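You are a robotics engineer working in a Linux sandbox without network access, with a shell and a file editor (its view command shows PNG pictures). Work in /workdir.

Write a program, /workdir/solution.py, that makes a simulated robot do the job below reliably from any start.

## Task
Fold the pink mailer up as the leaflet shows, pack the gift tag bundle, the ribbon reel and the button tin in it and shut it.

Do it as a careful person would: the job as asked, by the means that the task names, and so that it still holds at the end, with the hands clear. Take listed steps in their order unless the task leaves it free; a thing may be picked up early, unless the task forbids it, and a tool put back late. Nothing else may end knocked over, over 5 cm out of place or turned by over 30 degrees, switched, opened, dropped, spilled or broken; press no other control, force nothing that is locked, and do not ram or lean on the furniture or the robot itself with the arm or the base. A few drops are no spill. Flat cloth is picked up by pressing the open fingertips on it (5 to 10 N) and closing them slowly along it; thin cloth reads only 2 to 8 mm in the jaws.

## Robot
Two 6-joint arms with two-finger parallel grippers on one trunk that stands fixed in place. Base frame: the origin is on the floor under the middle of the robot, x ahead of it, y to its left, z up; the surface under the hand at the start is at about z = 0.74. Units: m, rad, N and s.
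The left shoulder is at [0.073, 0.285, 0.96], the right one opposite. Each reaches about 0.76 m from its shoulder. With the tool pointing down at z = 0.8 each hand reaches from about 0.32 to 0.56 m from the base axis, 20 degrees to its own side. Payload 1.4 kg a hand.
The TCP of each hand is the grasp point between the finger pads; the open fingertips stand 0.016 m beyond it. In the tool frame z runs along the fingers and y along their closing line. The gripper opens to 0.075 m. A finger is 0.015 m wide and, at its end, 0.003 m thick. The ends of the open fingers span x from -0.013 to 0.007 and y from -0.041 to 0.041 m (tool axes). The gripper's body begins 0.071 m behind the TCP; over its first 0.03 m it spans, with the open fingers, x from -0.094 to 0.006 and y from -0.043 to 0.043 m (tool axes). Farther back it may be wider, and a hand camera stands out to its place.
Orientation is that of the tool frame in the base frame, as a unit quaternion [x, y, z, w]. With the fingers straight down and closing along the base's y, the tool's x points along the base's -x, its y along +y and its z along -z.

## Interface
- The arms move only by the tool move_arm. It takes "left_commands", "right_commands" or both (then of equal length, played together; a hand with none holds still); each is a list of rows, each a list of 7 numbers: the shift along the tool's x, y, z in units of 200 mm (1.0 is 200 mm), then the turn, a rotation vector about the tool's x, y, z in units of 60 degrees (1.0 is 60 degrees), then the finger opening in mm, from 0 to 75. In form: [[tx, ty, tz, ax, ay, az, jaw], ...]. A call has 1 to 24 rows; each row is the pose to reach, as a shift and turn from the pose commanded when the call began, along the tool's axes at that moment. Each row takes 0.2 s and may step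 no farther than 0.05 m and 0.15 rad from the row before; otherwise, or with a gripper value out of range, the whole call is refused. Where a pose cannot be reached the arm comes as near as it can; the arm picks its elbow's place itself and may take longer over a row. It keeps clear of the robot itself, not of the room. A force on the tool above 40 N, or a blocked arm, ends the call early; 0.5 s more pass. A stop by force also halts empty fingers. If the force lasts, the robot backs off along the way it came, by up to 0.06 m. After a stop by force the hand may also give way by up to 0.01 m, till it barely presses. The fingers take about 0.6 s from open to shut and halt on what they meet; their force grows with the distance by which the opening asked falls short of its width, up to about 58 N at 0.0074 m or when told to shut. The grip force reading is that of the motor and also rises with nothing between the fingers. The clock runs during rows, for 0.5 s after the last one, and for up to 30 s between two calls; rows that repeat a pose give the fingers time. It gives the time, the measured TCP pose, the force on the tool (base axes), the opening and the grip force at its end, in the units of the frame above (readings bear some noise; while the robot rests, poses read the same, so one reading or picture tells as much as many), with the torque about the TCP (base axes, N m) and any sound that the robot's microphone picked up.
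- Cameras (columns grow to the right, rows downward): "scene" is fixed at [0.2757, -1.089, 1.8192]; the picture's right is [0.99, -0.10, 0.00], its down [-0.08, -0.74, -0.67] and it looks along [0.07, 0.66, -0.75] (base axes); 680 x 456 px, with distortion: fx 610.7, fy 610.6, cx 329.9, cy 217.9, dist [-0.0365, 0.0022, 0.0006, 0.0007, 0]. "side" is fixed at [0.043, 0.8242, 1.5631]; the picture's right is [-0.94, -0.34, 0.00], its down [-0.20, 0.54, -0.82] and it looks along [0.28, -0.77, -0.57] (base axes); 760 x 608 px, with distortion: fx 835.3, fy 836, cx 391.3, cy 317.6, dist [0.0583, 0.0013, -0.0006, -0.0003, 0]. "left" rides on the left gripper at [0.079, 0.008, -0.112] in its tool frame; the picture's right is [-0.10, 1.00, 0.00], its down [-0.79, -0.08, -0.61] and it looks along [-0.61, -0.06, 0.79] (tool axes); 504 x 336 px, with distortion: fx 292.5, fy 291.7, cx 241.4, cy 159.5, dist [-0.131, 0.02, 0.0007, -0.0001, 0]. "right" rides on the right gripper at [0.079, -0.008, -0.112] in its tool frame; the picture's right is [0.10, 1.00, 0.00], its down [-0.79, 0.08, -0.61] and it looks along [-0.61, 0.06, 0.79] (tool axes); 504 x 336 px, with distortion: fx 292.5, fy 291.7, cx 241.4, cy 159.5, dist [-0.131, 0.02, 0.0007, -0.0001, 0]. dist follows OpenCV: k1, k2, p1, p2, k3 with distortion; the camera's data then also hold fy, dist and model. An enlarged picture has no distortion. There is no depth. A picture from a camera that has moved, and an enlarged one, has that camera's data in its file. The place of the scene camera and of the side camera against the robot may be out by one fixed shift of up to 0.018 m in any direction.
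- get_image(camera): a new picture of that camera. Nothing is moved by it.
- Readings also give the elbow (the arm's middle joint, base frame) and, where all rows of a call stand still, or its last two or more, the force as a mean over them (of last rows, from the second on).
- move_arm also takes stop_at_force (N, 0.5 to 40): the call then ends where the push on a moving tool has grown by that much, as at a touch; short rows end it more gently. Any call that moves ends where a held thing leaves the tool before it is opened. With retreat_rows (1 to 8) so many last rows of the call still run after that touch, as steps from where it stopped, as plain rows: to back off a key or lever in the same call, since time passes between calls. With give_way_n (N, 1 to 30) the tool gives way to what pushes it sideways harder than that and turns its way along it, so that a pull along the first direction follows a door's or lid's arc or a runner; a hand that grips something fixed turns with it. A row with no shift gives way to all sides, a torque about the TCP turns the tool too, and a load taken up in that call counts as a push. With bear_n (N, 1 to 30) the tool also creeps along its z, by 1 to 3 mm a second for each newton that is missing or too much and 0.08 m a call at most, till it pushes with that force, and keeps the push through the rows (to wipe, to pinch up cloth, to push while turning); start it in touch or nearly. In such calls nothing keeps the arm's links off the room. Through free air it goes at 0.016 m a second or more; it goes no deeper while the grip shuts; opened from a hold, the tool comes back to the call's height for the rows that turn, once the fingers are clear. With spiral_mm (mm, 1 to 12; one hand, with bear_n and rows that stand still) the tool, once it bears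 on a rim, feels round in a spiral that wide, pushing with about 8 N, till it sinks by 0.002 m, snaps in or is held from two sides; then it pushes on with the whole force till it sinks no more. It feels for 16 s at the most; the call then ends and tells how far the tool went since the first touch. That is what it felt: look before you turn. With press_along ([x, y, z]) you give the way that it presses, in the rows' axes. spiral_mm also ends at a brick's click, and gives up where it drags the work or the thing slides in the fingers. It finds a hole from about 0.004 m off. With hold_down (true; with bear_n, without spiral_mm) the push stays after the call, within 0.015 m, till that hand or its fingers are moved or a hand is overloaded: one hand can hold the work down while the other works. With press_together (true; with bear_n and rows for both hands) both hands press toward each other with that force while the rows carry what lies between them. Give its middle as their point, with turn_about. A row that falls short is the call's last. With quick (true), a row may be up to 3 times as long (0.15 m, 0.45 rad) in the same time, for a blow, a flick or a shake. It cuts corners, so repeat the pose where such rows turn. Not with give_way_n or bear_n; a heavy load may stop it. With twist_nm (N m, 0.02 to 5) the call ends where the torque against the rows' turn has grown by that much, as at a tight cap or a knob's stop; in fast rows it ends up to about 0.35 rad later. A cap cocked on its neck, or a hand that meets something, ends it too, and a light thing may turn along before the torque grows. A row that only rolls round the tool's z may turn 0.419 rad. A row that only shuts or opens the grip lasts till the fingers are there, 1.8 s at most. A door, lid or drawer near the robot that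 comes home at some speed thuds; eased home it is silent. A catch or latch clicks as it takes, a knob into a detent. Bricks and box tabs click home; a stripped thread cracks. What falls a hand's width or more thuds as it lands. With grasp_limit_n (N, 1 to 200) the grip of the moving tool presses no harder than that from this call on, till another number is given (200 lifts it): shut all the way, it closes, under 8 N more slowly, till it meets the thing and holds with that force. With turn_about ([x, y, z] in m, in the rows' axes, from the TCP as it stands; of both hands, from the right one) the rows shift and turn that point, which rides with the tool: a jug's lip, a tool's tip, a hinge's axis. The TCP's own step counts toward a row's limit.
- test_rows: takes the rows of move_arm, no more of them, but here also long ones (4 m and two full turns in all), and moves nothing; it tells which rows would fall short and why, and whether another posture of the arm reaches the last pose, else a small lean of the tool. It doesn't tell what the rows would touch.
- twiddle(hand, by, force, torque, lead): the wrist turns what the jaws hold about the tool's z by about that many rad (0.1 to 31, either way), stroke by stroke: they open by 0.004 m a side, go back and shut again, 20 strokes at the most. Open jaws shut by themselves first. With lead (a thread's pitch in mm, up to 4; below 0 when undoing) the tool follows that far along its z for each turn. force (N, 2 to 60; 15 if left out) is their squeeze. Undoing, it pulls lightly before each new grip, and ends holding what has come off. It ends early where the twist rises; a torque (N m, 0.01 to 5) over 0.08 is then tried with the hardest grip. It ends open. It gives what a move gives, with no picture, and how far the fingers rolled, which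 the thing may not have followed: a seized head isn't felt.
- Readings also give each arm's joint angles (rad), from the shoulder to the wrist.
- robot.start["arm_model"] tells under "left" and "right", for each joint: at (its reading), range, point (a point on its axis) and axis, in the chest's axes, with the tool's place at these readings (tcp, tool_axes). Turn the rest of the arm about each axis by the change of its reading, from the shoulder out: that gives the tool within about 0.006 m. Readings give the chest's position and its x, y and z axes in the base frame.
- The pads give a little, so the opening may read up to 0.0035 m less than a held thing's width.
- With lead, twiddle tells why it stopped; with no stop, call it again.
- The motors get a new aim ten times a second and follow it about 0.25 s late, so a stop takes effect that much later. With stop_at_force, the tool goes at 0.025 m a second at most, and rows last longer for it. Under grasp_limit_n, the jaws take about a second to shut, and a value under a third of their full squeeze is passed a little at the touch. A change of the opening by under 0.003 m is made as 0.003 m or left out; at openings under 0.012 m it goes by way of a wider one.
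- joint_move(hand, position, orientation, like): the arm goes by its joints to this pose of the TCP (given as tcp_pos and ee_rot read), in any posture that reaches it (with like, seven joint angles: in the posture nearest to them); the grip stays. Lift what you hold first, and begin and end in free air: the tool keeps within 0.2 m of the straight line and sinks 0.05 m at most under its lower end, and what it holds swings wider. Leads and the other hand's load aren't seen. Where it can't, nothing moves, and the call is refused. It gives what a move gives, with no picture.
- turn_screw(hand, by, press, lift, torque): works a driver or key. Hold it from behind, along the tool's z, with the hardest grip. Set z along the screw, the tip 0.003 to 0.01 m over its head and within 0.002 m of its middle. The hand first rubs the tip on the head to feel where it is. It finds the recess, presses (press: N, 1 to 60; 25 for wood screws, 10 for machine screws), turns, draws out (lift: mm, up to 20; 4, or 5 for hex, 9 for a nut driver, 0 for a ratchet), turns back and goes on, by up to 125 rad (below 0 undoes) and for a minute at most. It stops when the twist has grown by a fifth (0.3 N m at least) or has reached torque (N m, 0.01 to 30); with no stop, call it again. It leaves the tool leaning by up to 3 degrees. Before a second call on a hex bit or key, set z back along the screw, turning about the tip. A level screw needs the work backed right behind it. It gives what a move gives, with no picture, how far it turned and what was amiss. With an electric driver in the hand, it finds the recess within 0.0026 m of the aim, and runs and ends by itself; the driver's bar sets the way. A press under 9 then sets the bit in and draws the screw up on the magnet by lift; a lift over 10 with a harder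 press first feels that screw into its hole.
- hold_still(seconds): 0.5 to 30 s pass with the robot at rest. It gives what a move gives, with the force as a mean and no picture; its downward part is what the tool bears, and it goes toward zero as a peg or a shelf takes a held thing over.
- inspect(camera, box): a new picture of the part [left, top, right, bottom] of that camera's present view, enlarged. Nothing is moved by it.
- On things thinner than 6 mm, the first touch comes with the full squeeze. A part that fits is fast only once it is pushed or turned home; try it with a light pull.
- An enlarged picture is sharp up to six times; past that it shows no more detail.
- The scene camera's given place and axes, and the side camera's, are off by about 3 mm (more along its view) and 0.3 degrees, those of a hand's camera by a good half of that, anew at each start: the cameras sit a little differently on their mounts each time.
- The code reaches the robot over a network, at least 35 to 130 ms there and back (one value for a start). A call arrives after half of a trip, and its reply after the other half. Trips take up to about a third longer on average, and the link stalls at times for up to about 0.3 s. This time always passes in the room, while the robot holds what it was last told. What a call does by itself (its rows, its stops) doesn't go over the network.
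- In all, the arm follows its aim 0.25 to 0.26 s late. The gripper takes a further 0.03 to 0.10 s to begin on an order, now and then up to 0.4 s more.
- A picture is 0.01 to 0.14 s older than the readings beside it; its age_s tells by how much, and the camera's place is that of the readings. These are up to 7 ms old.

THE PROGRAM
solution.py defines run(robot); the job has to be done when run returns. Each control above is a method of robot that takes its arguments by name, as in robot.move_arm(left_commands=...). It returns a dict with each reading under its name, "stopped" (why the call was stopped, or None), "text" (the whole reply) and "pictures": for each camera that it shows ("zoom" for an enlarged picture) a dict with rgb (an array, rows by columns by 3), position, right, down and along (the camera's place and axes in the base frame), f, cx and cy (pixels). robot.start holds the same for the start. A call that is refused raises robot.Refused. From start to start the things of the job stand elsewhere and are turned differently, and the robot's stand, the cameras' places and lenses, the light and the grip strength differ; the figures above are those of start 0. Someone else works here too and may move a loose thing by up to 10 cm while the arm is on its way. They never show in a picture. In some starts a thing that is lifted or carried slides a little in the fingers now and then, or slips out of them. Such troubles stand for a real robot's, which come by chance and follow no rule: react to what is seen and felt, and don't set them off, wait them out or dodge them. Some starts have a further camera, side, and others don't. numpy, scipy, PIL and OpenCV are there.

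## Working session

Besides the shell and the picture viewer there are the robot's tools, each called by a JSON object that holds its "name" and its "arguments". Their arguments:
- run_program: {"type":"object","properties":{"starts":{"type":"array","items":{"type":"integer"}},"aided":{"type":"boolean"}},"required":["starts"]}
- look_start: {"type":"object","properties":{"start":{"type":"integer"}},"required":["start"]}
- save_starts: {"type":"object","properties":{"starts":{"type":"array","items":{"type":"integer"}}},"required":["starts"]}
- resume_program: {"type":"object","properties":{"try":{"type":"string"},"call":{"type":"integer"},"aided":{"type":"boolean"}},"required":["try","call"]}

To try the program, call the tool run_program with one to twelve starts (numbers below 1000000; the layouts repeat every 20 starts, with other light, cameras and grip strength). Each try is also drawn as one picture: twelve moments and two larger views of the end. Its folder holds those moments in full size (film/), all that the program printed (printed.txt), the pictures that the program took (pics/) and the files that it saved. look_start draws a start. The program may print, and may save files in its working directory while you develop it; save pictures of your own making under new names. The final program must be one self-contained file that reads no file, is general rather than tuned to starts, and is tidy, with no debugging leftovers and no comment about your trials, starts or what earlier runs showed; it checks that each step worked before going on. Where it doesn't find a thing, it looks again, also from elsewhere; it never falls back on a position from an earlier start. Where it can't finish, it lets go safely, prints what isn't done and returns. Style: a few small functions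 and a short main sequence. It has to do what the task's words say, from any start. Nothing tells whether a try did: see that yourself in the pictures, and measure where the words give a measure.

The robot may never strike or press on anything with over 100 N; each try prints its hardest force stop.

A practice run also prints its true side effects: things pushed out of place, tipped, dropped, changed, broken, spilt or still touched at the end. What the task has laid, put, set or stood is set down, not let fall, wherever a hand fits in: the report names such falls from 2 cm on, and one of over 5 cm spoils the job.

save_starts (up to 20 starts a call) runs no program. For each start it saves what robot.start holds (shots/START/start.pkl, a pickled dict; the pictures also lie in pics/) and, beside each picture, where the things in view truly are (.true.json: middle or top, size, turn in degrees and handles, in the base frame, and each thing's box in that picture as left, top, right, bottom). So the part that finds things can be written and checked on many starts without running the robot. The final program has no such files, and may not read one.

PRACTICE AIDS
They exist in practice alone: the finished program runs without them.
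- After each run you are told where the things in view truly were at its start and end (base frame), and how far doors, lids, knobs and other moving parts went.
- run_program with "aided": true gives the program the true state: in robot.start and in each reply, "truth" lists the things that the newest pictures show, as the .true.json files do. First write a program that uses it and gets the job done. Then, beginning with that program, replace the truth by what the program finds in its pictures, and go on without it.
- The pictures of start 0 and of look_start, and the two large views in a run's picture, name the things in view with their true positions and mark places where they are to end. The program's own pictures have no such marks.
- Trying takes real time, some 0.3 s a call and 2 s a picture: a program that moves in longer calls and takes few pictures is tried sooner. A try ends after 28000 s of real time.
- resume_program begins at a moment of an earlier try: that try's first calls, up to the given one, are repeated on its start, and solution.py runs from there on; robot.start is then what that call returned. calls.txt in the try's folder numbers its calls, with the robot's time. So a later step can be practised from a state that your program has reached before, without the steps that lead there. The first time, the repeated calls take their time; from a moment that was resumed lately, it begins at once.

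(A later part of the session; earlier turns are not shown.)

```bash
cd /workdir; ls dev; wc -l dev/*.py
```

```text
box.py
cal.py
core.py
dbg.py
dry.py
dryall.sh
geo.py
items.py
job.py
last.py
lay.py
lib0.py
main.py
mk.sh
mont.py
off.py
old
plot.py
pr.sh
vis.py
vis0.py
x1.py
x2.py
    31 dev/box.py
   135 dev/cal.py
   308 dev/core.py
   143 dev/dbg.py
    74 dev/dry.py
    89 dev/geo.py
    80 dev/items.py
   530 dev/job.py
     8 dev/last.py
     8 dev/lay.py
    79 dev/lib0.py
   159 dev/main.py
    14 dev/mont.py
    15 dev/off.py
    14 dev/plot.py
   206 dev/vis.py
    48 dev/vis0.py
     2 dev/x1.py
    16 dev/x2.py
  1959 total
```

```bash
cd /workdir/dev; cat core.py box.py
```

```text
import re
import numpy as np
import cv2
from scipy.optimize import least_squares

X, Y, Z = np.eye(3)
SIDES = ('left', 'right')
DOWN = np.diag([-1., 1, -1])


def unit(v):
    v = np.asarray(v, float)
    return v / np.linalg.norm(v)


def expm(v):
    return cv2.Rodrigues(np.asarray(v, float))[0]


def logm(R):
    return cv2.Rodrigues(np.ascontiguousarray(R[:3, :3]))[0].ravel()


def rot(axis, deg):
    return expm(unit(axis) * np.radians(deg))


def pose(p=(0, 0, 0), R=np.eye(3)):
    T = np.eye(4)
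    T[:3, :3], T[:3, 3] = R, p
    return T


def inv(T):
    return pose(-T[:3, :3].T @ T[:3, 3], T[:3, :3].T)


def app(T, p):
    return np.asarray(p, float) @ T[:3, :3].T + T[:3, 3]


def about(point, R):
    return pose(point - R @ point, R)


def nudge(x, centre=np.zeros(3)):
    return pose(x[:3]) @ about(centre, expm(x[3:6]))


def blend(A, B, s):
    return pose(A[:3, 3] + s * (B[:3, 3] - A[:3, 3]), A[:3, :3] @ expm(s * logm(inv(A) @ B)))


def gap(A, B):
    return np.linalg.norm(B[:3, 3] - A[:3, 3]), np.linalg.norm(logm(inv(A) @ B))


def heading(T):
    return np.degrees(logm(T)[2])


def spread(poses, step, turn):
    """Places along a list of poses, counted in poses, that lie at most a step and a turn apart."""
    counts = [max(1, int(np.ceil(max(np.divide(gap(A, B), (step, turn))) - 1e-6))) for A, B in zip(poses, poses[1:])]
    return np.concatenate([i + np.arange(1, n + 1) / n for i, n in enumerate(counts)])


def between(poses, s):
    i = min(int(s), len(poses) - 2)
    return blend(poses[i], poses[i + 1], s - i)


def divide(A, targets, step, turn):
    return [between([A] + targets, s) for s in spread([A] + targets, step, turn)]


def quat_matrix(q):
    q = unit(q)
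    return expm(unit(q[:3]) * 2 * np.arccos(np.clip(q[3], -1, 1)))


class Failed(Exception):
    pass


class Halted(Failed):
    pass


JOINTS = [0, 1, 3, 4, 5, 6]
STIFF = np.array([80., 80, 80, 10, 10, 10])
FLEX = np.array([0, 0.04, 0.06, 0.12, 0.12, 0])
BORNE = np.triu(np.ones((4, 4)))[[0, 0, 1, 2, 3, 3]] * [14.4, 9.6, 4.6, 9.3]
TIP = pose([0, 0, 0.016])
MARGIN = np.array([0.08, 0.08, 0.08, 0.15, 0.1, 0.1])


class Arm:
    load = np.zeros(6)

    def __init__(self, start, side):
        m = start['arm_model'][side]
        chest = np.array(start['chest position'])
        self.side, self.tag, self.sign = side, side[0].upper(), 1 if side == 'left' else -1
        self.rest = np.radians([-10 * self.sign, 50, 90, 40, 90, 0])
        self.zero = np.array(m['at'])[JOINTS]
        self.range = np.array(m['range'])[JOINTS]
        self.points = np.array(m['point'])[JOINTS] + chest
        self.axes = np.array([unit(m['axis'][j]) for j in JOINTS])
        self.home = pose(np.array(m['tcp']) + chest, expm(logm(np.array(m['tool_axes']).T)))
        self.offset, self.seat = np.zeros(6), np.zeros(3)
        self.mount = np.eye(4)
        self.trim = np.zeros((2, 6))
        self.jaw = 1000 * start[side + '_finger_gap']
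        self.update(start)
        self.cmd, self.qc = self.read.copy(), self.q.copy()
        self.goal = self.tip()

    def update(self, reply):
        s = self.side
        self.read = pose(reply[s + '_tcp_pos'], quat_matrix(reply[s + '_ee_rot']))
        self.q = np.array(reply[s + '_joint angles'])[JOINTS]
        self.q = (self.q + self.ik(self.read, self.q, limits=False)[0]) / 2
        self.force = np.array(reply[s + '_contact_force'])
        self.width = 1000 * reply[s + '_finger_gap']

    def row(self, T, jaw):
        D = inv(self.cmd) @ T
        return [float(x) for x in (*D[:3, 3] / 0.2, *logm(D) / np.radians(60), np.clip(jaw, 0, 75))]

    def chain(self, q):
        T, P, A = np.eye(4), [], []
        for p, a, d in zip(self.points, self.axes, q - self.zero):
            P.append(app(T, p))
            A.append(T[:3, :3] @ a)
            T = T @ about(p, expm(a * d))
        return T @ self.home, np.array(P), np.array(A)

    def fk(self, q):
        return self.chain(q)[0]

    def ik(self, T, q, limits=True, tool=np.eye(4), offset=0):
        """Joint angles for a pose; at a joint's end the place is kept and the turn gives."""
        w = np.array([1, 1, 1, .03, .03, .03])
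        lo, hi = self.range[:, 0] + MARGIN, self.range[:, 1] - MARGIN
        for _ in range(50):
            C, P, A = self.chain(q + offset)
            C = C @ tool
            e = np.r_[T[:3, 3] - C[:3, 3], logm(T[:3, :3] @ C[:3, :3].T)] * w
            J = np.vstack([np.cross(A, C[:3, 3] - P).T, A.T]) * w[:, None]
            d = np.linalg.solve(J.T @ J + 5e-6 * np.eye(6), J.T @ e)
            if limits:
                J[:, ((q <= lo) & (d < 0)) | ((q >= hi) & (d > 0))] = 0
                d = np.linalg.solve(J.T @ J + 5e-6 * np.eye(6), J.T @ e)
            if np.abs(d).max() < 2e-4:
                break
            q = q + d * min(1, 0.3 / np.abs(d).max())
            if limits:
                q = np.clip(q, lo, hi)
        return q, (np.linalg.norm(e[:3]), np.linalg.norm(e[3:]) / w[3])

    def weight(self, q):
        """The moment of the arm's own weight on each joint."""
        T, P, A = self.chain(q)
        places = np.array([(P[1] + P[2]) / 2, (P[2] + P[3]) / 2, (P[3] + P[4]) / 2, app(T, [-.044, 0, -.11])])
        d = places - P[:, None]
        return ((A[:, 1:2] * d[..., 0] - A[:, :1] * d[..., 1]) * BORNE).sum(1)

    def bend(self, q):
        return self.offset + FLEX * self.weight(q) / STIFF

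    def true(self, q):
        return pose(self.seat) @ self.fk(q + self.bend(q))

    def tip(self, q=None):
        return self.true(self.q if q is None else q) @ TIP

    def solve(self, T, q=None):
        q = self.q if q is None else q
        for _ in range(2):
            q, error = self.ik(pose(-self.seat) @ T, q, tool=TIP, offset=self.bend(q))
        return q, error

    def lag(self, q):
        """How far each joint trails its command, going down and going up; friction grows with the weight borne."""
        width = np.array([0.38, 0.43, 0.4, 1.45, 1.2, 1.05]) + 0.125 * np.abs(self.weight(q)) * [0, 1, 1, 0, 0, 0]
        return np.radians(np.array([-width, width]) + [0, -0.12, -0.14, 0, 0, 0]) + self.trim

    def plan(self, path, push):
        """Joint commands that carry the fingertip along path despite the joints' friction."""
        out, q, at = [], self.q, self.q.copy()
        for T, F in zip(path, push):
            q, e = self.solve(T, q)
            if e[0] > 0.004 or e[1] > 0.6:
                raise Failed('%s hand cannot reach %s' % (self.side, T[:3, 3]) + ' %s %s' % (np.degrees(q), e))
            s = np.clip((q - at) / np.radians(0.35), -1, 1)
            _, P, A = self.chain(q)
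            load = (np.cross(A, T[:3, 3] - self.seat - P) @ F[:3] + A @ F[3:]) / STIFF * 1.12
            lag = self.lag(q)
            at = np.where(np.abs(s) == 1, q, at)
            out.append(q + lag.mean(0) + s * (lag[1] - lag[0]) / 2 + load)
        self.want, self.way, self.load = q, s, F
        return out


class Rig:
    def __init__(self, robot):
        self.robot = robot
        self.arms = [Arm(robot.start, s) for s in SIDES]
        self.clicks = 0

    def play(self, commands, jaws={}, carry=False, **options):
        """Sends joint commands {arm: [q, ...]} of equal length as rows. False: a touch or a slip ended it early."""
        arms = list(commands)
        todo = [{a: (a.fk(q[i]), jaws[a][i] if a in jaws else a.jaw) for a, q in commands.items()} for i in range(len(commands[arms[0]]))]
        while todo:
            rows, last = [], {a: a.cmd for a in arms}
            for i, aim in enumerate(todo):
                k = max(int(max(np.divide(gap(last[a], aim[a][0]), (0.049, 0.147)))) + 1 for a in arms)
                if len(rows) + k > 24:
                    break
                rows += [(i, {a: (blend(last[a], aim[a][0], (j + 1) / k), aim[a][1]) for a in arms}) for j in range(k)]
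                last = {a: aim[a][0] for a in arms}
            reply = self.robot.move_arm(**{a.side + '_commands': [a.row(*r[a]) for _, r in rows] for a in arms}, **options)
            for a in self.arms:
                a.update(reply)
            self.clicks += 'click' in str(reply.get('heard'))
            stop = reply['stopped'] or next((k for k in reply if 'out of reach' in k), None)
            done = min(int(re.search(r'row (\d+)', stop + ' row 99')[1]), len(rows)) if stop else len(rows)
            for a in arms:
                a.cmd, a.jaw = rows[done - 1][1][a]
                a.qc = commands[a][-1]
            todo = todo[rows[done - 1][0] + 1:]
            if stop:
                for a in arms:
                    a.cmd, a.qc = a.read.copy(), a.q.copy()
                if carry or 'left the tool' not in stop:
                    for a in arms:
                        a.goal, a.load = a.tip(), np.zeros(6)
                    if 'stop_at_force' in options or 'left the tool' in stop:
                        return False
                    raise Halted('a move was cut short')
                if not todo:
                    return self.play({a: q[-1:] for a, q in commands.items()}, **options)
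        for a in arms:
            a.qc = commands[a][-1]
        return True

    def move(self, paths, step=0.035, turn=0.12, jaw={}, push={}, free=False, wait=0, **options):
        """Carries each arm's fingertip through its poses; jaw is an opening or one per pose, push a force on the work."""
        paths = {a: [a.goal] + (p if isinstance(p, list) else [p]) for a, p in paths.items()}
        places = {a: spread(p, step, turn) for a, p in paths.items()}
        n = max(map(len, places.values()))
        before, commands, jaws = {a: a.q for a in paths}, {}, {}
        for a, p in paths.items():
            s = np.interp(np.linspace(0, 1, n + 1)[1:], np.linspace(0, 1, len(places[a]) + 1), np.r_[0, places[a]])
            dense = [between(p, x) for x in s]
            loads = [a.load] + (push[a] if isinstance(push.get(a), list) else [push.get(a, np.zeros(6))] * (len(p) - 1))
            loads = np.array([np.r_[F, np.zeros(6 - len(F))] for F in loads])
            commands[a] = a.plan(dense, np.array([np.interp(s, range(len(p)), F) for F in loads.T]).T)
            j = jaw.get(a, a.jaw)
            jaws[a] = list(np.interp(s, range(len(p)), [a.jaw, *j])) if np.ndim(j) else [j] * n
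            commands[a] += commands[a][-1:] * wait
            jaws[a] += jaws[a][-1:] * wait
        for a, p in paths.items():
            a.goal = p[-1]
        ok = self.play(commands, jaws, **options)
        if ok and free:
            for a in paths:
                for j in np.flatnonzero((np.abs(a.way) == 1) & ((a.q - before[a]) * a.way > np.radians(0.3))):
                    k = int(a.way[j] > 0)
                    a.trim[k, j] += 0.15 * np.clip(a.qc[j] - a.q[j] - a.lag(a.q)[k, j], -0.01, 0.01)
        return ok

    def jaws(self, arm, opening, rows=2, **options):
        """Opens or shuts a hand where it stands."""
        self.play({arm: [arm.qc] * rows}, {arm: [opening] * rows}, **options)

    def settle(self, arms, tol=0.0015, tries=3):
        for _ in range(tries):
            off = [a for a in arms if gap(a.tip(), a.goal)[0] > tol]
            if not off:
                return
            commands = {}
            for a in off:
                T, P, A = a.chain(a.q + a.offset)
                p = a.tip()[:3, 3]
                J = np.cross(A, p - a.seat - P).T
                held, lag = a.qc - a.q, a.lag(a.q)
                e = a.solve(a.goal)[0] - a.q
                w = np.where(np.abs(e) > np.radians(0.2), 1, 0.05) * np.array([1, .6, .6, 1.5, 2, 0])
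                e = w * np.linalg.solve(J @ (J * w).T + 1e-5 * np.eye(3), a.goal[:3, 3] - p).dot(J)
                s = np.sign(e) * (np.abs(e) > np.radians(0.08))
                lead = np.where(s > 0, np.maximum(lag[1], held), np.minimum(lag[0], held))
                aim = np.where(s != 0, a.q + 0.75 * e + lead, a.q + 0.7 * held)
                commands[a] = [aim - 0.25 * s * np.abs(lead - held), aim]
            self.play(commands)


def project(cam, P):
    V = (np.asarray(P, float) - cam['position']) @ np.array([cam['right'], cam['down'], cam['along']]).T
    x, y = V[..., 0] / V[..., 2], V[..., 1] / V[..., 2]
    if 'dist' in cam:
        k1, k2, p1, p2, k3 = cam['dist']
        r = x * x + y * y
        g = 1 + k1 * r + k2 * r * r + k3 * r ** 3
        x, y = x * g + 2 * p1 * x * y + p2 * (r + 2 * x * x), y * g + p1 * (r + 2 * y * y) + 2 * p2 * x * y
    return np.stack([cam['f'] * x + cam['cx'], cam.get('fy', cam['f']) * y + cam['cy']], -1)


def mirrored(half):
    return half + [(u, -v) for u, v in half[::-1]]


CARD = 0.003
PANELS = {
    'base': (None, (51.3, 0), (-1, 0), mirrored([(-51.3, 93.2), (51.3, 93.2)])),
    'front': ('base', (-51.3, 0), (-1, 0), mirrored([(-94.2, 0), (-95.6, 5.3), (-99.4, 9.1), (-104.7, 10.5), (-104.7, 91), (-51.3, 91)])[:-1]),
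    'back': ('base', (51.3, 0), (1, 0), mirrored([(51.3, 91), (104.7, 91)])),
    'lid': ('back', (104.7, 0), (1, 0), mirrored([(104.7, 83), (205, 83)])),
    'flap': ('lid', (204, 0), (1, 0), mirrored([(204, 78), (230, 78), (241, 75), (249, 67), (252, 56)]))}
for tag, s in (('L', 1), ('R', -1)):
    ear = [(102.2, 90), (100.5, 112.7), (86, 138), (57.3, 138), (54.3, 134.3), (54.3, 90)]
    for name, parent, hinge, outline in (
            ('front ear', 'front', 90, [(-u, v) for u, v in ear]),
            ('back ear', 'back', 90, ear),
            ('outer', 'base', 93.2, [(-53.2, 93.2), (-53.2, 146.3), (53.2, 146.3), (53.2, 93.2)]),
            ('top', 'outer' + tag, 146.3, [(-49, 146.3), (-49, 153.3), (49, 153.3), (49, 146.3)]),
            ('inner', 'top' + tag, 153.3, [(-49, 153.3), (-46, 204.7), (46, 204.7), (49, 153.3)]),
            ('wing', 'lid', 82, [(108.7, 82), (111, 94.3), (119, 105), (133.8, 116.5), (150, 125.8), (183.5, 125.8), (198, 82)])):
        PANELS[name + tag] = (parent, (0, s * hinge), (0, s), [(u, s * v) for u, v in outline])


def frames(angles):
    """Where each panel lies in the mailer's frame for these hinge angles (degrees); the base's own is its tilt off the table."""
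    F = {}
    for name, (parent, hinge, out, _) in PANELS.items():
        F[name] = F.get(parent, np.eye(4)) @ about(np.r_[hinge, 1.5] / 1000, rot(np.cross([*out, 0], Z), angles.get(name, 0)))
    return F
```

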